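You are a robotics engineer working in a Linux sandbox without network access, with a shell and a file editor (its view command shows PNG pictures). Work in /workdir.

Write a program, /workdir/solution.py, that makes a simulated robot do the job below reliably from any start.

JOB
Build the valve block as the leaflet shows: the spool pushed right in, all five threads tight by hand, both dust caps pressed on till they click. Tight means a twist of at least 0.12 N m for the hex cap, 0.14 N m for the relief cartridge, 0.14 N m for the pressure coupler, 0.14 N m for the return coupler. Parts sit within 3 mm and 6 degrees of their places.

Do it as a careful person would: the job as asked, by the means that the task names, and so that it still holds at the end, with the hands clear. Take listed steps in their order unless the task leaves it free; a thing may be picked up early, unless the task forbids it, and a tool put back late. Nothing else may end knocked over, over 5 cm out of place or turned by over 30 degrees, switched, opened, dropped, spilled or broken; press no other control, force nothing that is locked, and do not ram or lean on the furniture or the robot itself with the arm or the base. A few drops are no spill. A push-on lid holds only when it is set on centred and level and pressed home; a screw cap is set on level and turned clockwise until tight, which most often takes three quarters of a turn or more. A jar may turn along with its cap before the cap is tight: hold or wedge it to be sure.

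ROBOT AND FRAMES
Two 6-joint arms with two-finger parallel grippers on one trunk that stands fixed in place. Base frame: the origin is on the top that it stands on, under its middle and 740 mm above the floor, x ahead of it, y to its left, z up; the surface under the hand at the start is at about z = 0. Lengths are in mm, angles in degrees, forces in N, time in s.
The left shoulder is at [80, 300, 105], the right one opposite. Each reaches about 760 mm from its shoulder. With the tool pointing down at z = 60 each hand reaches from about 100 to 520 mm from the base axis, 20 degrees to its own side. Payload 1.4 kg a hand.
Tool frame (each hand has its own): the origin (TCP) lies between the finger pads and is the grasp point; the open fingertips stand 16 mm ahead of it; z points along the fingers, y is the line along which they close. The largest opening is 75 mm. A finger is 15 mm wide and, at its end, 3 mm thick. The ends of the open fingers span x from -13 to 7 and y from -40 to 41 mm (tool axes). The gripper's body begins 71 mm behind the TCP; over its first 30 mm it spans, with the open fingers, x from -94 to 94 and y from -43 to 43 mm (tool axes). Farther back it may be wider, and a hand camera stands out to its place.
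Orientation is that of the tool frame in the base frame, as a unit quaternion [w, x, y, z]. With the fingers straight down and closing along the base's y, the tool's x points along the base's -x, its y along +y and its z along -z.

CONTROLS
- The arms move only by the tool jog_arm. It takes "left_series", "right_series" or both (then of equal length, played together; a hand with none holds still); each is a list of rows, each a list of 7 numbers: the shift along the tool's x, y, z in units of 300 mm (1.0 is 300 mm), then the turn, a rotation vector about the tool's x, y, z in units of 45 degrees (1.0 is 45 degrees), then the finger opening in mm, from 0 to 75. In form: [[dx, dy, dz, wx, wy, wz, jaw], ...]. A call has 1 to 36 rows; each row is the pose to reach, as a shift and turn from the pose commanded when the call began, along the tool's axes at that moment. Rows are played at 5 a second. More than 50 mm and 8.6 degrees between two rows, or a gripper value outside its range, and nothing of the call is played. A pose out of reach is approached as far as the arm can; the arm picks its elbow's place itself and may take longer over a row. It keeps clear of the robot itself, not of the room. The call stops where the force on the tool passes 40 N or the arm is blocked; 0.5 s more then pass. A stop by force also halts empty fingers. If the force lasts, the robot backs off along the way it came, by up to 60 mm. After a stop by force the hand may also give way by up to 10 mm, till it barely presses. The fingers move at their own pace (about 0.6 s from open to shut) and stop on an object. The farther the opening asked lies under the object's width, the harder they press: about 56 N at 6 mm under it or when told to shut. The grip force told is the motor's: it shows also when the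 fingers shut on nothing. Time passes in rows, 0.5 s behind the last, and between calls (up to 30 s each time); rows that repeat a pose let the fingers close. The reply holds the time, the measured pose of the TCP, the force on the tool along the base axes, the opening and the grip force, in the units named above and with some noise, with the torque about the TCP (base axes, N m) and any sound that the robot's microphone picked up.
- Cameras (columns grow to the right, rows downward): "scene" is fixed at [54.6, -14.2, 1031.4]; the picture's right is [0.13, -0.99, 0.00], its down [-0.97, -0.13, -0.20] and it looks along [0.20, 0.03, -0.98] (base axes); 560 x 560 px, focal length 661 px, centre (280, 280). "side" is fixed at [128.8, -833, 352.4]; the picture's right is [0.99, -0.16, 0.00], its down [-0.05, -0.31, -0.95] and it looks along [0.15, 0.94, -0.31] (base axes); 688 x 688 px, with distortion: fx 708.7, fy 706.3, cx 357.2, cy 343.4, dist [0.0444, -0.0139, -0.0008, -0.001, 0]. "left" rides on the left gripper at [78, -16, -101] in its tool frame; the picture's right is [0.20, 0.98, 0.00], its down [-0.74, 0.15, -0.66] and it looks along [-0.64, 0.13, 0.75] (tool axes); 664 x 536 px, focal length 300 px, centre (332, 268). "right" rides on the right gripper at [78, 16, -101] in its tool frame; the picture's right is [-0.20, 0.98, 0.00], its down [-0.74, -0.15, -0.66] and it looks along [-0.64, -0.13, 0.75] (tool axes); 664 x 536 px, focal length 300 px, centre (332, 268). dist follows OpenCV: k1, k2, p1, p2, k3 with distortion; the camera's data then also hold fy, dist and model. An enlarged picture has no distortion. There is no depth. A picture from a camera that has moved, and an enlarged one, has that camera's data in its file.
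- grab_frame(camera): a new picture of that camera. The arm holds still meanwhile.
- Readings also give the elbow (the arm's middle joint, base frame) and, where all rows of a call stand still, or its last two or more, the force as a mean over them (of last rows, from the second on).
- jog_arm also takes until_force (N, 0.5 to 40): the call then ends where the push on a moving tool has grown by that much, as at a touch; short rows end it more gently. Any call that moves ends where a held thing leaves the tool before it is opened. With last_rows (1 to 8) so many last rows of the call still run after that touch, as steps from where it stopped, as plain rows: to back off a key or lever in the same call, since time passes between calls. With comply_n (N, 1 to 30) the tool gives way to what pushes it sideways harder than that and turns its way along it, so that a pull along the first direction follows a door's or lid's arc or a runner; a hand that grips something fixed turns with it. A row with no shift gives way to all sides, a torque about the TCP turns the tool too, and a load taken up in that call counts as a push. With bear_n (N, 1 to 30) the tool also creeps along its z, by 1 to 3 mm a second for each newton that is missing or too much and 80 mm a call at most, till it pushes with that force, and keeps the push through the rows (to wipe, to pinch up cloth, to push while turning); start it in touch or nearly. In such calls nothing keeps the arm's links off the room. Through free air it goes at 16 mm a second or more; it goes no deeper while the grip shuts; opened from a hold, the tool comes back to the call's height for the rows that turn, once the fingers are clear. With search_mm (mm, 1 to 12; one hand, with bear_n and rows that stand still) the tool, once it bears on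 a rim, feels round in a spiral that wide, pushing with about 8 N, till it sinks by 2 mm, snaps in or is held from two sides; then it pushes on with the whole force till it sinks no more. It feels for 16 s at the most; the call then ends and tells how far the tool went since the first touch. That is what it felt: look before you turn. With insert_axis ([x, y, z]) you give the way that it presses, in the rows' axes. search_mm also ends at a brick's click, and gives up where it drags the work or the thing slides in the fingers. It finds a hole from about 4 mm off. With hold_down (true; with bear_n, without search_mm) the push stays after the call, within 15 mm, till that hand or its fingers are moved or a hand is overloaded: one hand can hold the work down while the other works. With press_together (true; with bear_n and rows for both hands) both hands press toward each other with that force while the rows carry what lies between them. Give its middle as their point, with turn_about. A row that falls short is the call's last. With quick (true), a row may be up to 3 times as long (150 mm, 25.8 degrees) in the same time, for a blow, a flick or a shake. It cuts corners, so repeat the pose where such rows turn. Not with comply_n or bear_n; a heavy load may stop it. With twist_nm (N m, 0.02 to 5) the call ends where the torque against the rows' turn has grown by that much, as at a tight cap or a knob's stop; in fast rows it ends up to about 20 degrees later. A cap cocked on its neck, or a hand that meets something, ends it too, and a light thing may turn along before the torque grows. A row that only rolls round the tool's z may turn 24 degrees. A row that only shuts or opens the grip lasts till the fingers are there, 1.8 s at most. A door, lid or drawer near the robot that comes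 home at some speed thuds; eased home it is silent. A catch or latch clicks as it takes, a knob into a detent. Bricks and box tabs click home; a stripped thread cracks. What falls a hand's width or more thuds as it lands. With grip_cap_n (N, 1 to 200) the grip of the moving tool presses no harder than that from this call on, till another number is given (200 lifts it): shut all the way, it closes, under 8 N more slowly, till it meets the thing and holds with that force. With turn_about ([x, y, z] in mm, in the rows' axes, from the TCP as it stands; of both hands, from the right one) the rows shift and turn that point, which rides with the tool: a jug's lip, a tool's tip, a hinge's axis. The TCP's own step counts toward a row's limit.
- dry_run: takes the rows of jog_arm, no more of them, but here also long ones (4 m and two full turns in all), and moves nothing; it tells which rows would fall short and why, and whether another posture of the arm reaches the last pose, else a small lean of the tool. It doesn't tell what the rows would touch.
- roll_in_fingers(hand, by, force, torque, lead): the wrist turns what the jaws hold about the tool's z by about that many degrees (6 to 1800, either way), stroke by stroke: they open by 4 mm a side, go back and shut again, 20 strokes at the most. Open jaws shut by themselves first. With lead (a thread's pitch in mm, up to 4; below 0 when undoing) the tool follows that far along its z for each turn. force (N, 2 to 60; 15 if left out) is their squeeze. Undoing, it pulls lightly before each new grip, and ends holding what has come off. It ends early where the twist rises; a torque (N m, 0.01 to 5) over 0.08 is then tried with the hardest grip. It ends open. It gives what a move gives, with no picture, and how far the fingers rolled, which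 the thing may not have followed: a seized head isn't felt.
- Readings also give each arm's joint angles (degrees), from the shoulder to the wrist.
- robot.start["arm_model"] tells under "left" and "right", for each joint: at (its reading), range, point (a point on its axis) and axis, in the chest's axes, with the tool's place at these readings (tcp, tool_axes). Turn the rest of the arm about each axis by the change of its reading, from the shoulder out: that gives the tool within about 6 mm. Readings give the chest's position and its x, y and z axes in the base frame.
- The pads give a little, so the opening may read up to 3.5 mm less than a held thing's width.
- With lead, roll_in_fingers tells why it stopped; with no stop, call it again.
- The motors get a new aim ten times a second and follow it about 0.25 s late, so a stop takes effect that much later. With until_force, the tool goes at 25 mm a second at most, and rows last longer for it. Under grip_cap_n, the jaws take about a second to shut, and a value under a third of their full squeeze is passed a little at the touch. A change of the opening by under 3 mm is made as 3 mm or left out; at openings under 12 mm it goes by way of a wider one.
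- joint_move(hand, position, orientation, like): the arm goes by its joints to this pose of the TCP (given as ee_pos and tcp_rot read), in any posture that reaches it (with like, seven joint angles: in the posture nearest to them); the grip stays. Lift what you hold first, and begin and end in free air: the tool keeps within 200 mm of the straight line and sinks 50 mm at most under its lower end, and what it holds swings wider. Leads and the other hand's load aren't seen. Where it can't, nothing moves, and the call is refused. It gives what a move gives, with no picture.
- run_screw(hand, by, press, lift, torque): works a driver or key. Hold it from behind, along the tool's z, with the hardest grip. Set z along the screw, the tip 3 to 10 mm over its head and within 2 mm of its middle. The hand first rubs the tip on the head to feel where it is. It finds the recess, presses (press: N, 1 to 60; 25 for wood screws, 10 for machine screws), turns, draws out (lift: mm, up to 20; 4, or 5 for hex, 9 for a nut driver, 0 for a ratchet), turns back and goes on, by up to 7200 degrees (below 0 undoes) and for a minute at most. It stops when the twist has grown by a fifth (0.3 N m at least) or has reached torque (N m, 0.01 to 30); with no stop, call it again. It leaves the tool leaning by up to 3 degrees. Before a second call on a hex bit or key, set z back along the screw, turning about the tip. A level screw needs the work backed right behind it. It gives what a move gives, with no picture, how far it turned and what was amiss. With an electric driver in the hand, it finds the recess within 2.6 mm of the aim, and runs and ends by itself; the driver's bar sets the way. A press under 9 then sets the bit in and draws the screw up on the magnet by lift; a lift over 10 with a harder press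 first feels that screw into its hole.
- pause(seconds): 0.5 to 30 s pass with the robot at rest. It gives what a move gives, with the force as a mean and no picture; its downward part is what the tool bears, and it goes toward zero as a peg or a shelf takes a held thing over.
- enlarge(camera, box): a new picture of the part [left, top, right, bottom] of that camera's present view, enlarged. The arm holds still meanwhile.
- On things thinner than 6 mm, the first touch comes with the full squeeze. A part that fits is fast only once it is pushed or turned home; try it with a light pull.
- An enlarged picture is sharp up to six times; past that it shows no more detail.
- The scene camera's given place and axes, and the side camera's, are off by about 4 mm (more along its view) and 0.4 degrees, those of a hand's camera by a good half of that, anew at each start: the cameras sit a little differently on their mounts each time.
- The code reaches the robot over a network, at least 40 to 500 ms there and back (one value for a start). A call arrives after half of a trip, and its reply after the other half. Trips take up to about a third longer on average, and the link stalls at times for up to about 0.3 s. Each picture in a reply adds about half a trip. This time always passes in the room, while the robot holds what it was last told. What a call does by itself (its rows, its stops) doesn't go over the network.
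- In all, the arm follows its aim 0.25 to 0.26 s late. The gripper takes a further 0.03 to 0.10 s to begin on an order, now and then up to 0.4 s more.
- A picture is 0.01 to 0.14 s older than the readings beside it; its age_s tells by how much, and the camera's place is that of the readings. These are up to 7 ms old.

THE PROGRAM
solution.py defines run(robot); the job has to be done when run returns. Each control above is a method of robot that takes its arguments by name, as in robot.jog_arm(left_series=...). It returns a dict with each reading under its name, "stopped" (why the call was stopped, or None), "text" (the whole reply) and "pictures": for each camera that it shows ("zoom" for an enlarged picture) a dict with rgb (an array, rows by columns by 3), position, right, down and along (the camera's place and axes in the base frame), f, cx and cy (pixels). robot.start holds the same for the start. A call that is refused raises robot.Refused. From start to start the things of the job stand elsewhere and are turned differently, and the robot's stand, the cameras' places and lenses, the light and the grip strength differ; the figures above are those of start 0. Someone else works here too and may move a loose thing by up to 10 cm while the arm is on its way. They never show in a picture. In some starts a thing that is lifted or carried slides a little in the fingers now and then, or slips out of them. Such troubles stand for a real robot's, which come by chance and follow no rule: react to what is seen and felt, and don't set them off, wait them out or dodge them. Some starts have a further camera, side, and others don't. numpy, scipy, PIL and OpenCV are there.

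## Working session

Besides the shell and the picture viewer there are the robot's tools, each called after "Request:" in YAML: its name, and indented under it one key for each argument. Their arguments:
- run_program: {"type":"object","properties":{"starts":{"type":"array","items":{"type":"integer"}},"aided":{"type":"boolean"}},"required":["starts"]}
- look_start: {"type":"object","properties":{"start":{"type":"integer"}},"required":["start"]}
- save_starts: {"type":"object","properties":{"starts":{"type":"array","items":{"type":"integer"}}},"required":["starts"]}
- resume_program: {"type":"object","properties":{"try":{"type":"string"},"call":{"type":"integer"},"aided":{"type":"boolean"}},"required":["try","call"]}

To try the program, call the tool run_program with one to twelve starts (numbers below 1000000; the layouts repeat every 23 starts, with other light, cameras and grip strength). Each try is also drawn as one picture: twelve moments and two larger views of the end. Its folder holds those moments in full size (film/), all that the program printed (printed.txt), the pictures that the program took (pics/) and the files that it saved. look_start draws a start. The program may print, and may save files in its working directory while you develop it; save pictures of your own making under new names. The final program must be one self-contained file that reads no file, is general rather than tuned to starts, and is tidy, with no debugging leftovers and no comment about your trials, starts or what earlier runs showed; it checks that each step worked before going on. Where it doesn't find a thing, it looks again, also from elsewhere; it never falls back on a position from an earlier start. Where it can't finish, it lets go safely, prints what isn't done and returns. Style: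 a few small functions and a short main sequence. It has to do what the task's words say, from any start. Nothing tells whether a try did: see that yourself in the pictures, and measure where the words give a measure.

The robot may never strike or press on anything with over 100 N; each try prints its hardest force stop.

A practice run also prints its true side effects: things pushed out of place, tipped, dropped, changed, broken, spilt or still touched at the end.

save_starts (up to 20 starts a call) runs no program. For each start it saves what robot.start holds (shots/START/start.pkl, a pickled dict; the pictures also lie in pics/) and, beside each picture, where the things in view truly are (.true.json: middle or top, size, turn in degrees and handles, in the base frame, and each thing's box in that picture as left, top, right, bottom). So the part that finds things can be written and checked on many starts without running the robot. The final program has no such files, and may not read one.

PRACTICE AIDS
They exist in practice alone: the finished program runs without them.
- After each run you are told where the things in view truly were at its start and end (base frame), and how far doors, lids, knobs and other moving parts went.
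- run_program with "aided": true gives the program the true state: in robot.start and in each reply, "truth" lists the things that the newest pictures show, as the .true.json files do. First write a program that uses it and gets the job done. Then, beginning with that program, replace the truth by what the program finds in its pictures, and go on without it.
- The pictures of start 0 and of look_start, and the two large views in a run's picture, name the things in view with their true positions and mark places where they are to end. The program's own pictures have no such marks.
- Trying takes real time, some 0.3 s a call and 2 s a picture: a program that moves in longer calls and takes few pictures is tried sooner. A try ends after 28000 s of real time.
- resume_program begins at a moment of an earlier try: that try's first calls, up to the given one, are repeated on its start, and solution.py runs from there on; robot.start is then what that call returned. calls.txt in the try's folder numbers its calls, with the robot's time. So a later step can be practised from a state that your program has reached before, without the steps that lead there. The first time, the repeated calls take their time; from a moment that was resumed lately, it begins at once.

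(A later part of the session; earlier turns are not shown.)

```bash
cd /workdir; cat src/j_job.py src/z_dev.py; cat tmp/L tmp/S; cat dev.py
```

```text
# ---------------------------------------------------------------- the job

DROP, SCREW, PUSH, CLICK = range(4)
PITCH = 1.5  # of the threads
TWIST = 0.25  # N m: well over what any of the threads needs


class Step:
    """A part goes into a mouth (z outward): by entry while it is held, and by seat in the end."""

    def __init__(self, shape, port, kind, entry, seat, height=0):
        self.shape, self.kind, self.entry, self.seat = shape, kind, entry, seat
        self.name = f"{shape.name} at {port}"
        self.local = pose((*PORTS[port][:2], BLOCK[2] + height)) if port in PORTS else BORE
        self.force = {DROP: 5, SCREW: 4, PUSH: 12, CLICK: 24}[kind]


STEPS = [Step(POPPET, "CV1", DROP, 6, 42), Step(POPPET, "CV2", DROP, 6, 42),
         Step(SPRING, "CV1", DROP, 4, 23.5), Step(SPRING, "CV2", DROP, 4, 23.5),
         Step(HEX_CAP, "CV1", SCREW, 2, 8), Step(HEX_CAP, "CV2", SCREW, 2, 8),
         Step(CARTRIDGE, "RV", SCREW, 14, 20), Step(SPOOL, "the side bore", PUSH, 70, 70),
         Step(PRESSURE, "P", SCREW, 4, 10), Step(RETURN, "T", SCREW, 4, 10),
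         Step(RED_CAP, "P", CLICK, 15, 15, 34), Step(BLUE_CAP, "T", CLICK, 10, 10, 44)]


def offset(mouth, place):
    """How deep a part is in a mouth, how far off its axis, and by how many degrees it is askew."""
    local = inv(mouth) @ place
    return -local[2, 3], norm(local[:2, 3]), np.degrees(np.arccos(min(local[2, 2], 1)))


def look_at(bench, arm, shape, place):
    """A close picture of a part, of which the block may hide some."""
    picture = arm.look(shape.middle(place), 1.2 * shape.length + 25)
    corners = np.array(list(itertools.product((-0.5, 0.5), (-0.5, 0.5), (0, 0.98)))) * BLOCK
    picture.screens.append(ConvexHull(carry(bench.block, corners)).equations)
    return picture


def choose(bench, shape):
    """A loose part of this shape, looked at afresh; it is searched for where it is gone."""
    around = bench.block[:3, 3]
    for _ in range(6):
        loose = [part for part in bench.parts if part.shape is shape and not part.fitted]
        if not loose:
            survey(bench, [shape], around)
            continue
        part = max(loose, key=lambda part: part.score)
        bench.parts.remove(part)
        around = part.middle()
        part = inspect(bench, bench.view(around, 150, 220), around, max(75, shape.length + 25))
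        if part and part.shape is shape:
            return part
    raise Setback(f"no {shape.name} is to be found")


def check_hold(bench, arm):
    """Looks how the held part sits in the fingers."""
    shape, guess = arm.part.shape, arm.tool() @ arm.hold
    picture = look_at(bench, arm, shape, guess)
    place, met = fit_part(picture, shape, guess, (2.5, 1, 2.5, 1.5, 5, 1.5), arm.tool(), wide=True)
    snap(picture, shape, place, "hand %.2f" % met); log("  in hand", round(met, 2), (shape.middle(place) - shape.middle(guess)) @ arm.tool()[:3, :3], round(offset(guess, place)[2], 1), arm.width) #dbg
    if met < 0.25 or not arm.holds():
        raise Setback(f"the {shape.name} isn't in the fingers as it should be")
    arm.hold = inv(arm.tool()) @ align(guess, place)


def take(bench, arm, part, tool, away=LIFT):
    """Comes down on a part, looking at it once more on the way, and grips it."""
    shape = part.shape
    bench.travel(arm, arm.solve(away @ tool), shape.girth + PLAY)
    picture = look_at(bench, arm, shape, part.place)
    place, met = fit_part(picture, shape, part.place, (2.5, 2.5, 1.5, 1.5, 1.5, 3), wide=True)
    snap(picture, shape, place, "pre %.2f" % met); log("  pre", round(met, 2), shape.middle(place) - part.middle()) #dbg
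    part.score = LIKELY
    if met < 0.3:
        raise Setback(f"the {shape.name} isn't where it was")
    tool, part.place = align(part.place, place) @ inv(part.place) @ tool, align(part.place, place)
    arm.glide(tool, 8)
    arm.settle(tool, 1)
    arm.hold = inv(arm.tool()) @ part.place
    arm.grip(0, 30)
    arm.part = part
    log("  grip", arm.width, shape.girth) #dbg
    if not arm.holds():
        raise Setback(f"the fingers missed the {shape.name}")


def release(arm):
    """Lets go of a part where it is and lifts the hand off it."""
    part = arm.part
    part.place = arm.tool() @ arm.hold
    arm.let_go(part.shape.girth + 8)
    arm.rise()


def lay_down(bench, arm, tool):
    """Sets the held part on the bench, with the tool about in that pose."""
    bench.travel(arm, arm.solve(LIFT @ tool))
    check_hold(bench, arm)
    tool = pose((0.3 - carry(tool @ arm.hold, arm.part.shape.hull)[:, 2].min()) * Z) @ tool
    arm.glide(pose(4 * Z) @ tool, 8)
    arm.glide(tool, 1.5)
    release(arm)


def feed(arm, step, mouth):
    """Feeds the held part into a mouth; where it stalls, the hand pushes harder and feels round in circles."""
    out, level = mouth[:3, 2], align(arm.tool() @ arm.hold, mouth) @ inv(arm.hold)
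    depth = offset(mouth, arm.tool() @ arm.hold)[0]
    if depth < 1:
        above, depth = pose(2.5 * out) @ level, -2.5
        arm.glide(above, 4)
        arm.settle(above, 0.7, arm.hold[:3, 3], 1 - 0.7 * np.abs(out))
        log("   above", twist(inv(mouth) @ align(mouth, arm.tool() @ arm.hold))[:5]) #dbg
    force, stride, sway, arm.clicked = 0, 4, 0, False
    while force <= step.force and not arm.clicked and (step.kind != DROP or depth < step.entry):
        share = np.linspace(0, 1, 17 if sway else 7)[1:, None]
        circles = sway * np.sin(np.pi * share) ** 0.5 * carry(spin(Z, 720 * share[:, 0]), X[None])[:, 0] @ mouth[:3, :3].T
        sink = depth + stride * np.minimum(share * (4 if sway else 1), 1)
        arm.follow(arm.solve(pose(circles - sink * out) @ level), push=-force * out)
        gain = offset(mouth, arm.tool() @ arm.hold)[0] - depth
        log("   feed F", force, "stride", round(stride, 1), "sway", sway, twist(inv(mouth) @ align(mouth, arm.tool() @ arm.hold))[:5], arm.reply[arm.name + "_force"]) #dbg
        depth += gain
        stride = max(min(1.5 * gain, 10, step.entry + 1 - depth), 1.5)
        if gain < 1 or depth > step.entry:
            force += 1 if force < 4 and depth < 4 else 2 if force < 8 else 4
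            sway = min(sway + 1.5, 4.5) if depth < min(2, step.entry - 1) else 1.5 * (depth < step.entry - 1)
        else:
            sway = 0


def set_in(bench, arm, step, mouth):
    """Feeds the held part in, and lets go once it is seen to be in."""
    for attempt in range(4):
        bench.register(arm, step.local[:3, 3] @ bench.block[:3, :3].T + bench.block[:3, 3])
        check_hold(bench, arm)
        depth, off, _ = offset(mouth, arm.tool() @ arm.hold)
        log("  set_in", round(depth, 1), round(off, 1)) #dbg
        if attempt and (arm.clicked or off < 2.5 and depth > (step.entry - 2 if attempt < 3 else 2)):
            return release(arm)
        feed(arm, step, mouth)
    raise Setback(f"the {step.name} doesn't go in")


def bring(bench, step, mouth):
    """Fetches a part, by way of a better place if need be, and sets it in."""
    out = mouth[:3, 2]
    goal, hover = mouth @ pose(-step.entry * Z), pose((step.entry + 8) * out)
    for _ in range(4):
        part = choose(bench, step.shape)
        move, direct = plan_move(bench, part, goal, pose(15 * Z) @ hover)
        log("  move", move.arm.name, round(move.cost), direct, "pitch", np.degrees(np.arccos(-move.take[:3, 2] @ part.place[:3, 2])).round()) #dbg
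        take(bench, move.arm, part, move.take)
        move.arm.rise()
        check_hold(bench, move.arm)
        if direct:
            bench.travel(move.arm, move.arm.solve(pose(15 * Z) @ hover @ move.put))
            move.arm.glide(hover @ move.put, 6)
            return set_in(bench, move.arm, step, mouth)
        lay_down(bench, move.arm, move.put)


def push_on(bench, step, mouth, part):
    """Takes hold of a part that stands in its mouth, and feeds it further."""
    options = [pick_costs(bench, arm, part, part.place) for arm in bench.arms]
    move = best_move(bench, options, [(tools, 0.4 * np.abs(PITCHES)) for tools, _ in options])
    if move.cost == np.inf:
        raise Setback(f"neither hand can take hold of the {step.name}")
    take(bench, move.arm, part, move.take)
    set_in(bench, move.arm, step, mouth)


def screw(bench, step, mouth, part):
    """Turns a part down stroke by stroke. Tells whether it has taken the full twist."""
    frame, depth = align(part.place, mouth), min(offset(mouth, part.place)[0], step.seat)
    arm, grasp, span = plan_strokes(bench, part, frame @ pose(-step.seat * Z))
    opening = 2 * step.shape.widest + 8

    def tools(angles, press=0.0):
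        return frame @ pose(-(depth + press) * Z) @ spin(Z, -np.array(angles, float)) @ grasp

    def angle():
        return span / 2 - twist(inv(frame) @ arm.tool() @ inv(spin(Z, -span / 2) @ grasp))[5]

    def turn(to, pace=7.4, press=0.0, **options):
        angles = np.linspace(angle(), to, int(abs(to - angle()) / pace) + 2)[1:]
        return arm.follow(arm.solve(tools(angles, press)), **options)

    bench.travel(arm, arm.solve(tools(0, -12)), opening)
    bench.register(arm, mouth[:3, 3])
    arm.glide(tools(0), 6)
    arm.settle(tools(0), 1)
    tight = False
    for _ in range(int((step.seat - depth) / PITCH * 360 / span) + 5):
        arm.grip(0, 20)
        width = arm.width #dbg
        if not step.shape.girth - 4 < arm.width < opening - 4:
            break
        stopped = turn(span, press=1.7, twist_nm=0.06)
        depth = min(depth + PITCH * angle() / 360, step.seat)
        log("   stroke", round(angle()), round(depth, 1), width, arm.width, stopped, (inv(tools(angle())) @ arm.tool())[:3, 3]) #dbg
        if stopped:
            if angle() > span - 25:
                arm.let_go(opening)
                turn(angle() - 60 if step.shape.flats else 0)
            arm.grip(0, 200)
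            before = angle() #dbg
            tight = turn(angle() + 25, 1, twist_nm=TWIST)
            log("   tighten", round(before, 1), round(angle(), 1), tight, arm.width, arm.reply[arm.name + "_ft_torque"]) #dbg
        if tight:
            break
        arm.let_go(opening)
        turn(0)
    arm.let_go(opening)
    arm.rise()
    return tight


def look_in(bench, step, mouth):
    """The part as it stands in its mouth, or None."""
    shape = step.shape
    way = bench.block[:3, :3] @ ((-0.3, 0.2, -0.93) if step.local is BORE else (0, 0.6, -0.8))
    arm = bench.view(shape.middle(mouth @ pose(-step.entry / 2 * Z)), 150, 220, way)
    bench.register(arm, mouth[:3, 3])
    picture = look_at(bench, arm, shape, mouth @ pose(-step.entry * Z))
    deepest = step.entry if step.kind == DROP else step.seat
    fits = [fit_part(picture, shape, mouth @ pose(-depth * Z), (1, 1, 3, 3, 3, 10), mouth, wide=True)
            for depth in np.linspace(deepest, 0, 2 + int(deepest / 12))]
    place, met = max(fits, key=lambda fit: fit[1])
    snap(picture, shape, place, "port %.2f" % met); log("  look_in", [round(float(f[1]), 2) for f in fits], np.array(offset(mouth, place)), truth_at(bench, arm, shape)) #dbg
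    if step.kind == DROP: #dbg
        snap(bench.view(mouth[:3, 3], 150, 220).look(mouth[:3, 3], 45), None, None, "down " + step.name) #dbg
        return Part(shape, mouth @ pose(-step.seat * Z), 1) #dbg
    if met > 0.3 and offset(mouth, place)[1] < 4:
        return Part(shape, place, 1)


def recover(bench):
    """Frees the hands after a setback; a part that is still held is laid on the bench if that can be done."""
    for arm in bench.arms:
        with contextlib.suppress(Setback, bench.robot.Refused):
            if arm.holds() and distance(carry(arm.tool(), arm.load()), bench.station).min() > -2:
                arm.rise()
                tools = np.array(free_places(bench, arm.part, arm.part.shape.rests, 300)) @ spin(Z, np.arange(0, 360, 30))[:, None] @ inv(arm.hold)
                costs = strain(bench, arm, tools, arm.part.shape.girth + 8, [])
                lay_down(bench, arm, tools.reshape(-1, 4, 4)[costs.argmin()])
        with contextlib.suppress(Setback, bench.robot.Refused):
            if arm.part:
                release(arm)
            elif np.abs(arm.q - PARKED).max() > 5:
                arm.let_go(max(arm.width, 35))
                arm.rise()


def build(bench, step):
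    """Does one step, going by what it sees in the mouth after each go."""
    mouth, part = bench.block @ step.local, None
    for _ in range(10):
        tight = False
        try:
            if part is None:
                bring(bench, step, mouth)
            elif step.kind == SCREW:
                tight = screw(bench, step, mouth, part)
            else:
                push_on(bench, step, mouth, part)
        except (Setback, bench.robot.Refused) as trouble:
            print(f"{step.name}: {trouble}")
            log("!! setback", trouble) #dbg
            recover(bench)
        part = look_in(bench, step, mouth)
        if part:
            bench.parts = [other for other in bench.parts if other.fitted or not other.overlaps(part)] + [part]
            if offset(mouth, part.place)[0] > step.seat - 1.5 and (tight or step.kind != SCREW):
                part.fitted = True
                return
    raise Setback(f"the {step.name} could not be fitted")


def run(robot):
    bench, todo = Bench(robot), list(STEPS)
    dev_start(bench) #dbg
    try:
        find_station(bench)
        survey(bench, [step.shape for step in todo], bench.block[:3, 3])
        dev_inventory(bench) #dbg
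        while todo:
            log("==", todo[0].name) #dbg
            build(bench, todo[0])
            todo.pop(0)
    except (Setback, robot.Refused) as trouble:
        print(f"Giving up: {trouble}. Not done: {', '.join(step.name for step in todo)}.")
        log("!! giving up", trouble) #dbg
        recover(bench)
    for arm in bench.arms:
        with contextlib.suppress(Setback, robot.Refused):
            bench.park(arm)
    log("end") #dbg


# ---- development only
import time, pickle, copy, resource
np.set_printoptions(precision=1,suppress=True,linewidth=220)
T0=time.time();N=[0];DEV={}
def log(*a):
    with open('log.txt','a') as f: print('%.0f/%.0f'%(time.time()-T0,time.process_time()),*a,file=f)
def draw(p,shape=None,place=None,text='',points=None):
    im=(255*(p.rgb/255)**.75).astype(np.uint8)[:,:,::-1].copy()
    if shape is not None: points=carry(place,outline(p,shape,place)[0])
    if points is not None:
        for u in p.project(points).clip(-999,2000): cv2.circle(im,tuple((u*16).round().astype(int)),20,(255,0,255),-1,cv2.LINE_AA,4)
    cv2.putText(im,text,(5,im.shape[0]-10),0,.9,(0,255,255),2)
    return im
def snap(p,shape,place,text,points=None):
    N[0]+=1;cv2.imwrite('d%03d.jpg'%N[0],draw(p,shape,place,'%d %s'%(N[0],text),points));log('     #%d'%N[0],text)
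    q=copy.copy(p);q.rgb=cv2.imencode('.jpg',p.rgb.astype(np.uint8),[1,97])[1];pickle.dump((q.__dict__,shape.name if shape else None,place,text,DEV['b'].block),open('d%03d.pkl'%N[0],'wb'))
def snap_block(p,seen,met):
    pts=carry(seen,block_edges((inv(seen)@p.camera)[:3,3])[0]);snap(p,None,seen,'block %.2f'%met,pts[~p.hides(pts)])
def snap_leaflet(pictures,bench):
    f=inv(bench.station[-1][0])@pose((0,-50,-150));t=np.linspace(0,1,40)[:,None]
    pts=carry(f,np.vstack([(t*X-X/2)*LEAFLET,(t*X-X/2+Z)*LEAFLET,(t*Z-X/2)*LEAFLET,(t*Z+X/2)*LEAFLET]))
    for p in pictures: snap(p,None,f,'leaflet',pts)
def shape_of(t):
    n=t['name']
    if n=='dust cap': return RED_CAP if t['size'][2]<20 else BLUE_CAP
    return {'poppet':POPPET,'poppet spring':SPRING,'hex cap':HEX_CAP,'relief cartridge':CARTRIDGE,'pressure coupler':PRESSURE,'return coupler':RETURN,'control spool':SPOOL}.get(n)
def dev_start(bench):
    DEV['b']=bench;tr=[t for t in bench.robot.start.get('truth',[]) if t['name']=='valve block']
    if tr: DEV['block']=pose(np.array(tr[0]['centre'])*(X+Y),Z*tr[0]['yaw']);log('true block',twist(DEV['block']))
def truth_at(bench,arm,shape):
    if 'block' not in DEV: return ''
    r=bench.robot.grab_frame(camera=arm.name)
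    return [(carry(inv(DEV['block']),np.array([t['centre']]))[0].round().astype(int).tolist(),t['tilt']) for t in r['truth'] if shape_of(t) is shape]
def dev_inventory(bench):
    tr=bench.robot.start.get('truth',[])
    for p in bench.parts:
        m=carry(inv(bench.block),p.middle()[None])[0];e=[m-carry(inv(DEV['block']),np.array([t['centre']]))[0] for t in tr if shape_of(t) is p.shape] if 'block' in DEV else []
        log('  part',p.shape.name,round(p.score,2),m,round(offset(np.eye(4),p.place)[2]),min(e,key=norm) if e else '')
    log('memory',resource.getrusage(resource.RUSAGE_SELF).ru_maxrss//1024)
#!/bin/bash
sed 's/  */ /g; s/\[ /[/g; s/ \]/]/g; s/ \[\]//; s/^ //' /workdir/runs/$1/log.txt | cut -c1-${2:-150}
#!/usr/bin/env python3
import sys,cv2,numpy as np,os
run,cols,w=sys.argv[1],int(sys.argv[2]),int(sys.argv[3])
if os.path.exists('/workdir/tmp/o.png'): os.remove('/workdir/tmp/o.png')
ims=[]
for n in sys.argv[4:]:
    r,n=(n.split(':') if ':' in n else (run,n))
    ims.append(cv2.resize(cv2.imread('/workdir/runs/%s/d%03d.jpg'%(r,int(n))),(w,w*536//664),interpolation=cv2.INTER_AREA))
ims+=[ims[0]*0]*(-len(ims)%cols)
cv2.imwrite('/workdir/tmp/o.png',np.vstack([np.hstack(ims[i:i+cols]) for i in range(0,len(ims),cols)]))
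import sys,pickle,time
from core import *
np.set_printoptions(precision=2,suppress=True,linewidth=220)
T0=time.time()
def log(*a):
    with open('log.txt','a') as f: print('%6.1f'%(time.time()-T0),*a,file=f)
def truth(r,name): return [t for t in r['truth'] if t['name']==name]
def setup(robot):
    b=Bench(robot);t=truth(robot.start,'valve block')[0]
    b.block=pose(np.array(t['centre'])*(X+Y),Z*t['yaw'])
    t=truth(robot.start,'leaflet')[0];b.leaflet=pose(np.array(t['centre'])*(X+Y),Z*t['yaw'])@pose(-96.5*Y)
    return b
def shape_of(t):
    n=t['name']
    if n=='dust cap': return RED_CAP if t['size'][2]<20 else BLUE_CAP
    return {'poppet':POPPET,'poppet spring':SPRING,'hex cap':HEX_CAP,'relief cartridge':CARTRIDGE,'pressure coupler':PRESSURE,'return coupler':RETURN,'control spool':SPOOL}.get(n)
def truth_poses(t):
    s=shape_of(t)
    return [pose(t['centre'])@spin(Z,t['yaw'])@spin(X,k*t['tilt'])@pose(-s.length/2*Z) for k in ((1,-1) if t['tilt']>3 else (1,))]
def draw(p,shape=None,place=None,text='',path=None):
    im=(255*(p.rgb/255)**.75).astype(np.uint8)[:,:,::-1].copy()
    if shape is not None:
        for u in outline(p,shape,place)[1]: cv2.circle(im,tuple((u*16).round().astype(int)),20,(255,0,255),-1,cv2.LINE_AA,4)
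    cv2.putText(im,text,(5,im.shape[0]-10),0,.8,(0,255,255),2)
    if path: cv2.imwrite(path,im)
    return im
def sheet(ims,path,cols=4,w=480):
    ims=[cv2.resize(i,(w,int(w*536/664)),interpolation=cv2.INTER_AREA) for i in ims];ims+=[ims[0]*0]*(-len(ims)%cols)
    cv2.imwrite(path,np.vstack([np.hstack(ims[i:i+cols]) for i in range(0,len(ims),cols)]))
class Fake:
    def __init__(s,n):
        s.start=pickle.load(open(f'/workdir/shots/{n}/start.pkl','rb'))
        import json,glob
        tr={}
        for f in sorted(glob.glob(f'/workdir/shots/{n}/pics/*.true.json')):
            for t in [v for v in json.load(open(f)).values() if isinstance(v,list)][0]: tr[(t['name'],tuple(t['centre']))]=t
        s.start['truth']=list(tr.values())
    def joint_move(s,**k): return s.start
def add_parts(b,things):
    for t in things:
        if shape_of(t): p=Part(shape_of(t),truth_poses(t)[0]);p.truth=t;b.parts.append(p)
def port(b,n): return b.block@pose((*PORTS[n][:2],60))
def load_survey(run):
    import glob
    things,block,leaflet=pickle.load(open(f'/workdir/runs/{run}/things.pkl','rb'));pics=[]
    for f in sorted(glob.glob(f'/workdir/runs/{run}/s???.pkl')):
        p,tag,extra=pickle.load(open(f,'rb'));p.rgb=cv2.imdecode(p.rgb,1).astype(np.float32);pics.append((p,tag,extra))
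    return things,block,leaflet,pics
```

```bash
cd /workdir; tmp/L 015_start0 130 | grep -v calibrate | grep -v '#' | head -230
```

```text
1/0 true block [275. 30. 0. 0. 0. -90.]
14/5 block scene 0.82 0.86 [275. 26.8 1.2 -0.1 -0.7 -89.9]
88/12 leaflet [49. 237.8 17.9] 0.46172303
100/19 guess spring 0.54 [402.6 52.6 7.5]
107/20 rivals [('spri', 1, 0.62), ('spri', 31, 0.45), ('spri', 29, 0.31), ('spri', 29, 0.29)]
107/20 guess relief cartridge 0.42 [137.1 13.6 13.]
110/22 rivals [('reli', 89, 0.74), ('popp', 90, 0.23), ('pres', 90, 0.21), ('pres', 91, 0.17)]
110/22 guess pressure coupler 0.32 [308.1 60.1 72.]
113/23 rivals [('pres', 91, 0.26), ('pres', 94, 0.26), ('pres', 90, 0.22), ('pres', 89, 0.2)]
113/23 guess spring 0.3 [194.1 31.6 7.5]
116/24 rivals [('spri', 90, 0.36), ('spri', 89, 0.35), ('spri', 30, 0.31), ('spri', 88, 0.3)]
116/24 guess pressure coupler 0.29 [306.6 -8.9 72.]
119/25 rivals [('pres', 90, 0.2), ('pres', 89, 0.19), ('pres', 88, 0.18), ('pres', 91, 0.18)]
119/25 guess pressure coupler 0.26 [239.1 -23.9 72.]
122/26 rivals [('hex ', 63, 0.2), ('pres', 90, 0.19), ('hex ', 0, 0.17), ('hex ', 177, 0.17)]
122/26 guess spool 0.24 [293.1 112.6 20.]
125/27 rivals [('spoo', 92, 0.22), ('spoo', 92, 0.14), ('pres', 88, 0.12), ('pres', 91, 0.12)]
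125/27 guess spring 0.23 [213.6 42.1 67.5]
128/29 rivals [('spri', 88, 0.37), ('spri', 91, 0.36), ('spri', 1, 0.27), ('spri', 30, 0.24)]
128/29 guess pressure coupler 0.2 [194.1 -41.9 12.]
132/30 rivals [('popp', 0, 0.23), ('spoo', 91, 0.15), ('popp', 179, 0.14), ('pres', 88, 0.14)]
132/30 guess pressure coupler 0.2 [245.1 94.6 72.]
135/32 rivals [('pres', 91, 0.19), ('spoo', 88, 0.19), ('pres', 91, 0.16), ('pres', 89, 0.16)]
135/32 guess pressure coupler 0.19 [347.1 -31.4 12.]
139/33 rivals [('popp', 90, 0.16), ('pres', 89, 0.14), ('hex ', 0, 0.14), ('spoo', 89, 0.14)]
139/33 guess blue dust cap 0.18 [210.6 180.1 11.]
142/34 rivals [('blue', 0, 0.14), ('blue', 61, 0.12), ('blue', 60, 0.12), ('blue', 60, 0.12)]
142/34 guess pressure coupler 0.18 [344.1 51.1 12.]
145/35 rivals [('pres', 92, 0.15), ('pres', 90, 0.13), ('pres', 90, 0.13), ('spoo', 89, 0.13)]
145/35 survey [273.6 28.6 60.] 34 513 0
159/40 guess pressure coupler 0.32 [248.1 -50.9 20.]
164/41 rivals [('pres', 87, 0.26), ('pres', 90, 0.21), ('spoo', 90, 0.14), ('pres', 89, 0.13)]
164/41 guess pressure coupler 0.32 [303.6 -50.9 20.]
168/43 rivals [('pres', 90, 0.28), ('pres', 90, 0.23), ('pres', 90, 0.15), ('spoo', 91, 0.15)]
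168/43 guess blue dust cap 0.22 [233.1 -173.9 11.]
171/44 rivals [('popp', 89, 0.29), ('popp', 90, 0.21), ('popp', 2, 0.19), ('blue', 178, 0.17)]
171/44 guess blue dust cap 0.19 [303.6 -140.9 29.]
174/46 rivals [('blue', 0, 0.15), ('blue', 60, 0.12), ('blue', 60, 0.11), ('blue', 60, 0.11)]
174/46 guess blue dust cap 0.17 [311.1 -286.4 29.8]
177/47 rivals [('blue', 1, 0.13), ('blue', 59, 0.13), ('blue', 62, 0.13), ('blue', 60, 0.12)]
177/47 guess pressure coupler 0.17 [342.6 -58.4 12.]
180/48 rivals [('pres', 90, 0.22), ('pres', 90, 0.17), ('pres', 88, 0.13), ('pres', 88, 0.12)]
180/48 guess spool 0.17 [248.1 -244.4 12.]
184/49 rivals [('pres', 88, 0.21), ('spoo', 90, 0.15), ('spoo', 89, 0.15), ('blue', 60, 0.14)]
184/49 survey [273.6 -61.4 8.] 28 479 3
198/54 guess hex cap 0.6 [324.6 249.1 18.5]
202/55 rivals [('hex ', 1, 0.68), ('hex ', 178, 0.34), ('hex ', 61, 0.28), ('hex ', 63, 0.28)]
202/55 guess hex cap 0.59 [380.1 195.1 9.5]
205/56 rivals [('hex ', 0, 0.71), ('hex ', 179, 0.36), ('hex ', 62, 0.24), ('hex ', 63, 0.22)]
205/56 guess poppet 0.39 [389.1 126.1 9.]
208/58 rivals [('popp', 1, 0.35), ('popp', 178, 0.22), ('popp', 90, 0.11), ('popp', 89, 0.11)]
208/58 guess pressure coupler 0.33 [305.1 103.6 20.]
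211/59 rivals [('pres', 89, 0.24), ('pres', 90, 0.18), ('pres', 91, 0.18), ('spoo', 90, 0.17)]
211/59 guess pressure coupler 0.23 [299.1 316.6 12.]
213/60 rivals [('pres', 91, 0.15), ('spoo', 91, 0.14), ('pres', 88, 0.13), ('spoo', 89, 0.13)]
213/60 guess pressure coupler 0.19 [477.6 94.6 12.]
216/61 rivals [('pres', 89, 0.17), ('pres', 90, 0.14), ('pres', 89, 0.14), ('spoo', 89, 0.13)]
216/61 guess pressure coupler 0.19 [479.1 183.1 12.]
219/62 rivals [('pres', 92, 0.2), ('pres', 87, 0.14), ('spoo', 90, 0.13), ('spoo', 89, 0.1)]
219/62 guess blue dust cap 0.15 [206.1 184.6 11.8]
221/63 rivals [('blue', 60, 0.12), ('blue', 61, 0.11), ('blue', 1, 0.11), ('blue', 62, 0.1)]
221/63 guess spool 0.15 [192.6 142.6 12.]
224/65 rivals [('spoo', 89, 0.11), ('spoo', 90, 0.1), ('pres', 87, 0.08), ('spoo', 89, 0.08)]
224/65 survey [318.6 118.6 8.] 22 451 3
230/66 guess pressure coupler 0.18 [83.1 228.1 12.]
233/67 rivals [('spoo', 92, 0.14), ('pres', 88, 0.13), ('spoo', 91, 0.12), ('pres', 89, 0.11)]
233/67 guess hex cap 0.15 [209.1 111.1 9.5]
236/69 rivals [('pres', 89, 0.21), ('pres', 90, 0.18), ('hex ', 0, 0.17), ('pres', 89, 0.16)]
236/69 guess spool 0.15 [35.1 234.1 12.]
239/70 rivals [('spoo', 89, 0.21), ('pres', 89, 0.11), ('spoo', 90, 0.11), ('pres', 90, 0.11)]
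239/70 survey [183.6 118.6 0.] 7 429 5
247/73 guess red dust cap 0.86 [171.6 301.6 9.]
251/74 rivals [('red ', 0, 0.86), ('red ', 179, 0.52), ('red ', 90, 0.33), ('red ', 90, 0.29)]
251/74 guess blue dust cap 0.73 [221.1 352.6 11.]
254/75 rivals [('blue', 0, 0.6), ('blue', 58, 0.39), ('blue', 60, 0.38), ('blue', 59, 0.34)]
254/75 guess pressure coupler 0.23 [285.6 331.6 12.]
257/77 rivals [('pres', 89, 0.19), ('pres', 92, 0.16), ('pres', 90, 0.15), ('pres', 90, 0.14)]
257/77 survey [273.6 253.6 9.] 21 422 5
271/81 guess return coupler 0.63 [410.1 -196.4 14.4]
277/83 rivals [('retu', 88, 0.83), ('spri', 89, 0.29), ('spri', 86, 0.29), ('pres', 89, 0.25)]
277/83 guess spring 0.45 [566.1 -133.4 10.]
280/84 rivals [('spri', 32, 0.42), ('spri', 0, 0.38), ('spri', 32, 0.32), ('spri', 90, 0.3)]
280/84 guess blue dust cap 0.17 [342.6 -142.4 11.]
282/85 rivals [('blue', 0, 0.17), ('blue', 60, 0.12), ('blue', 60, 0.11), ('blue', 60, 0.11)]
282/85 survey [363.6 -151.4 0.] 15 401 7
289/87 guess spool 0.6 [225.6 -220.4 23.]
292/88 rivals [('spoo', 90, 0.88), ('popp', 88, 0.19), ('popp', 88, 0.19), ('spoo', 92, 0.19)]
292/88 guess spool 0.19 [71.1 -259.4 12.]
295/89 rivals [('pres', 90, 0.14), ('spoo', 88, 0.14), ('spoo', 91, 0.14), ('spoo', 89, 0.13)]
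295/89 guess blue dust cap 0.17 [209.1 -238.4 11.8]
299/90 rivals [('blue', 60, 0.21), ('pres', 89, 0.19), ('blue', 178, 0.18), ('blue', 1, 0.18)]
299/90 guess pressure coupler 0.16 [209.1 -262.4 12.]
302/92 rivals [('pres', 90, 0.25), ('hex ', 1, 0.23), ('pres', 90, 0.21), ('hex ', 64, 0.2)]
302/92 survey [228.6 -196.4 11.] 9 386 9
307/93 guess pressure coupler 0.25 [27.6 -310.4 12.]
310/94 rivals [('pres', 87, 0.2), ('pres', 90, 0.19), ('pres', 90, 0.18), ('pres', 87, 0.17)]
310/94 guess pressure coupler 0.21 [84.6 -218.9 12.]
314/95 rivals [('pres', 88, 0.13), ('pres', 90, 0.12), ('spoo', 89, 0.12), ('pres', 89, 0.11)]
314/95 guess spool 0.18 [36.6 -260.9 12.]
317/97 rivals [('pres', 90, 0.16), ('spoo', 90, 0.15), ('pres', 90, 0.13), ('pres', 90, 0.13)]
317/97 survey [183.6 -196.4 0.] 9 377 10
323/98 guess pressure coupler 0.25 [524.1 -74.9 12.]
326/99 rivals [('pres', 90, 0.21), ('hex ', 0, 0.17), ('hex ', 64, 0.15), ('pres', 90, 0.14)]
326/99 guess spool 0.18 [518.1 -128.9 12.]
328/100 rivals [('pres', 89, 0.16), ('pres', 90, 0.16), ('spoo', 90, 0.13), ('pres', 89, 0.09)]
328/100 survey [453.6 28.6 0.] 6 368 10
332/101 guess pressure coupler 0.3 [476.1 85.6 12.]
334/102 rivals [('pres', 89, 0.2), ('hex ', 63, 0.15), ('hex ', 3, 0.15), ('reli', 90, 0.14)]
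334/102 survey [453.6 73.6 0.] 1 362 10
345/103 survey [408.6 253.6 0.] 17 361 10
356/105 guess pressure coupler 0.36 [26.1 18.1 12.]
360/106 rivals [('pres', 90, 0.32), ('pres', 90, 0.31), ('pres', 90, 0.26), ('pres', 89, 0.26)]
360/106 guess pressure coupler 0.31 [11.1 -37.4 12.]
363/108 rivals [('pres', 89, 0.22), ('pres', 90, 0.19), ('pres', 90, 0.18), ('pres', 90, 0.18)]
363/108 guess pressure coupler 0.26 [23.1 -38.9 12.]
367/109 rivals [('pres', 89, 0.2), ('pres', 88, 0.19), ('pres', 88, 0.17), ('pres', 90, 0.15)]
367/109 guess spool 0.19 [116.1 -355.4 12.]
370/110 rivals [('pres', 88, 0.15), ('spoo', 89, 0.12), ('spoo', 89, 0.11), ('spoo', 90, 0.11)]
370/110 survey [93.6 -106.4 0.] 9 344 10
377/112 guess pressure coupler 0.31 [281.1 -349.4 12.]
380/113 rivals [('pres', 90, 0.47), ('popp', 89, 0.24), ('popp', 90, 0.22), ('pres', 88, 0.2)]
380/113 guess spool 0.17 [411.6 -536.9 12.]
383/114 rivals [('spoo', 90, 0.11), ('spoo', 89, 0.11), ('pres', 90, 0.09), ('spoo', 90, 0.08)]
383/114 survey [273.6 -331.4 0.] 17 335 10
394/115 survey [273.6 388.6 0.] 16 318 11
402/117 guess pressure coupler 0.17 [-15.9 52.6 12.]
405/118 rivals [('pres', 89, 0.18), ('pres', 90, 0.17), ('pres', 89, 0.16), ('pres', 91, 0.12)]
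405/118 guess pressure coupler 0.17 [27.6 270.1 12.]
408/119 rivals [('spoo', 91, 0.18), ('pres', 89, 0.17), ('spoo', 90, 0.16), ('pres', 89, 0.14)]
408/119 survey [48.6 73.6 0.] 11 302 11
420/121 survey [318.6 -331.4 0.] 13 291 11
428/122 guess spool 0.27 [86.1 247.6 12.]
431/123 rivals [('spoo', 91, 0.24), ('pres', 88, 0.14), ('spoo', 89, 0.14), ('pres', 89, 0.13)]
431/123 guess pressure coupler 0.18 [24.6 283.6 12.]
435/125 rivals [('pres', 91, 0.13), ('pres', 88, 0.12), ('pres', 92, 0.11), ('pres', 90, 0.11)]
435/125 guess pressure coupler 0.15 [113.1 412.6 12.]
438/126 rivals [('hex ', 61, 0.14), ('spoo', 89, 0.12), ('pres', 91, 0.12), ('pres', 89, 0.11)]
438/126 survey [93.6 253.6 0.] 10 278 11
449/127 guess pressure coupler 0.2 [83.1 345.1 12.]
451/128 rivals [('pres', 87, 0.17), ('spoo', 90, 0.14), ('spoo', 91, 0.12), ('pres', 93, 0.12)]
451/128 guess pressure coupler 0.17 [83.1 373.6 12.]
454/129 rivals [('pres', 87, 0.19), ('hex ', 0, 0.14), ('pres', 88, 0.13), ('spoo', 91, 0.13)]
454/129 survey [138.6 343.6 0.] 5 268 11
463/130 guess pressure coupler 0.15 [89.1 -350.9 12.]
466/131 rivals [('spoo', 89, 0.12), ('spoo', 91, 0.12), ('pres', 89, 0.11), ('pres', 88, 0.1)]
466/131 survey [183.6 -331.4 0.] 9 263 11
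473/133 survey [453.6 -241.4 0.] 6 254 11
484/134 guess spool 0.15 [152.1 567.1 12.]
487/135 rivals [('spoo', 90, 0.1), ('spoo', 90, 0.08), ('spoo', 89, 0.08), ('pres', 90, 0.05)]
487/135 survey [138.6 388.6 0.] 4 248 11
487/135 part spring 0.62 [-23.9 127.6 6.9] 1 [0.1 -0.4 -1.1]
487/135 part relief cartridge 0.74 [11.9 -135.9 14.5] 89 [-0.1 -0.9 1.5]
487/135 part pressure coupler 0.26 [-32.3 34.4 71.3] 91 [-407.3 29.4 59.3]
487/135 part pressure coupler 0.2 [25.5 44.8 72.1] 91 [-349.5 39.8 60.1]
487/135 part hex cap 0.2 [51.3 -28.5 70.7] 63 [219.3 -133.5 60.7]
487/135 part spring 0.37 [-5.6 -77.8 14.5] 88 [-1.6 2.2 7.5]
487/135 part poppet 0.23 [73.3 -77.8 9.6] 0 [0.3 -0.8 0.6]
487/135 part pressure coupler 0.26 [86.5 -32.6 20.3] 88 [-288.5 -37.6 8.3]
487/135 part pressure coupler 0.28 [79.7 29.9 20.3] 90 [-295.3 24.9 8.3]
487/135 part pressure coupler 0.22 [84.7 51.9 12.] 90 [-290.3 46.9 -0.]
487/135 part hex cap 0.68 [-221.1 48.9 19.2] 1 [0.9 -1.1 1.2]
487/135 part hex cap 0.71 [-167.6 103.8 10.8] 1 [0.4 -1.2 0.8]
487/135 part poppet 0.35 [-98.2 112.8 11.2] 2 [0.8 -1.2 2.2]
487/135 part pressure coupler 0.24 [-84.7 32.5 19.9] 90 [-459.7 27.5 7.9]
487/135 part pressure coupler 0.2 [-156.6 209.3 11.9] 92 [-531.6 204.3 -0.1]
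487/135 part pressure coupler 0.21 [-71. -57.7 11.2] 90 [-446. -62.7 -0.8]
487/135 part spool 0.21 [-219.1 -238.5 12.3] 90 [-467.1 -188.5 -10.7]
487/135 part red dust cap 0.86 [-273.4 -101.1 11.3] 0 [2.6 -0.1 2.3]
487/135 part blue dust cap 0.6 [-324.1 -53.2 12.] 0 [2.9 -0.2 1.]
487/135 part return coupler 0.83 [224.1 134.6 15.2] 89 [0.1 0.6 1.2]
487/135 part spring 0.42 [159.7 292.3 9.9] 33 [183.7 164.3 1.9]
487/135 part spool 0.88 [248.4 -48.7 22.9] 90 [0.4 1.3 -0.1]
487/135 part blue dust cap 0.21 [263.9 -65.9 22.9] 60 [590.9 -12.9 11.9]
487/135 part pressure coupler 0.2 [352.5 -263.9 12.2] 88 [-22.5 -268.9 0.2]
487/135 part pressure coupler 0.21 [104.4 249.3 11.8] 91 [-270.6 244.3 -0.2]
487/135 part pressure coupler 0.2 [-55.4 202.1 11.9] 90 [-430.4 197.1 -0.1]
487/135 part pressure coupler 0.32 [2.9 -252.1 12.3] 90 [-372.1 -257.1 0.3]
487/135 part pressure coupler 0.22 [52. -280.1 12.2] 90 [-323. -285.1 0.2]
487/135 part pressure coupler 0.47 [375.7 4.8 11.7] 91 [0.7 -0.2 -0.3]
487/135 part spool 0.24 [-220.3 -188.5 11.7] 91 [-468.3 -138.5 -11.3]
487/135 memory 309
487/135 == poppet at CV1
494/136 rivals [('popp', 2, 0.48), ('popp', 177, 0.31), ('popp', 89, 0.19), ('popp', 88, 0.17)]
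495/137 direct left 25.240322948139838
495/137 move left 25 True pitch 0.0
500/138 pre 0.9 [-0.3 0.6 -0.]
504/138 grip 14.0 15.1
508/138 in hand 0.91 [-0.5 -1.2 -0.6] 0.8 14.0
514/138 register 0.65 [-0.3 0.9 -0.1]
515/138 in hand 0.9 [0.2 -0.1 -0.2] 0.1 14.0
515/138 set_in -8.6 1.5
517/138 above [0.2 -0.1 1.8 -0. 0.2]
519/138 feed F 0 stride 4 sway 0 [-0.1 0.1 -3. 0.1 0.1] [0.9, -1.9, 0.7]
522/138 feed F 0 stride 4.0 sway 0 [-0. -0.1 -6.6 -0.1 -0.1] [1.1, -2.9, 2.8]
523/138 register 0.69 [-0.2 0.4 0.6]
525/138 in hand 0.87 [-0.1 0. 0.1] 0.3 14.0
525/138 set_in 6.1 0.4
534/139 register 0.84 [-0.7 0.4 -0.]
537/140 look_in [0.48, 0.19] [14.1 1.2 0.5] [([-52, -28, 27], 0), ([73, -77, 9], 0)]
542/140 == poppet at CV2
547/142 rivals [('popp', 1, 0.38), ('popp', 178, 0.24), ('pres', 92, 0.18), ('pres', 89, 0.15)]
548/143 direct left 30.12129804932012
548/143 move left 30 True pitch 15.0
558/144 pre 0.79 [0.1 0.6 -0.2]
562/144 grip 14.0 15.1
566/144 in hand 0.9 [-0.2 -1. -1.] 0.2 14.0
572/144 register 0.85 [-0.7 0.4 -0.]
573/145 in hand 0.91 [-0.1 0. 0.1] 0.1 14.0
573/145 set_in -9.2 1.0
574/145 above [0.6 0.2 1.9 0.1 0.3]
576/145 feed F 0 stride 4 sway 0 [-0.3 -0.2 -3. -0.1 0.1] [0.4, -0.9, 0.6]
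579/145 feed F 0 stride 4.0 sway 0 [-0.1 -0.1 -7.7 0. -0.3] [0.0, -0.6, 1.3]
580/145 register 0.87 [0.4 0.5 0.1]
581/145 in hand 0.89 [0. 0. -0.] 0.1 14.0
581/145 set_in 7.6 0.7
589/145 register 0.82 [-0.6 0.1 0.3]
592/146 look_in [0.41, 0.36] [10.4 1.6 1.4] [([-52, -28, 27], 0), ([-2, -28, 27], 0)]
595/146 == spring at CV1
599/147 rivals [('spri', 3, 0.49), ('spri', 27, 0.34), ('spri', 29, 0.23), ('spri', 29, 0.22)]
600/148 direct left 27.09001197480552
600/148 move left 27 True pitch 15.0
604/148 pre 0.84 [0.6 -0.4 -0.9]
608/148 grip 12.5 14.0
612/148 in hand 0.65 [-0.3 -0.6 -0.1] 4.9 12.5
619/148 register 0.62 [-0.3 0.9 -0.2]
621/149 in hand 0.65 [-0. 0. -0.2] 0.4 12.5
621/149 set_in -8.0 1.8
622/149 above [-0.5 -0.3 1.6 -0. 0.4]
625/149 feed F 0 stride 4 sway 0 [1.1 -0.3 -1.6 -0.1 -0.2] [-1.3, 0.2, -0.3]
628/149 feed F 0 stride 3.4 sway 0 [-0.2 0.7 -5.6 0.1 0.1] [-1.4, 0.6, 1.7]
```

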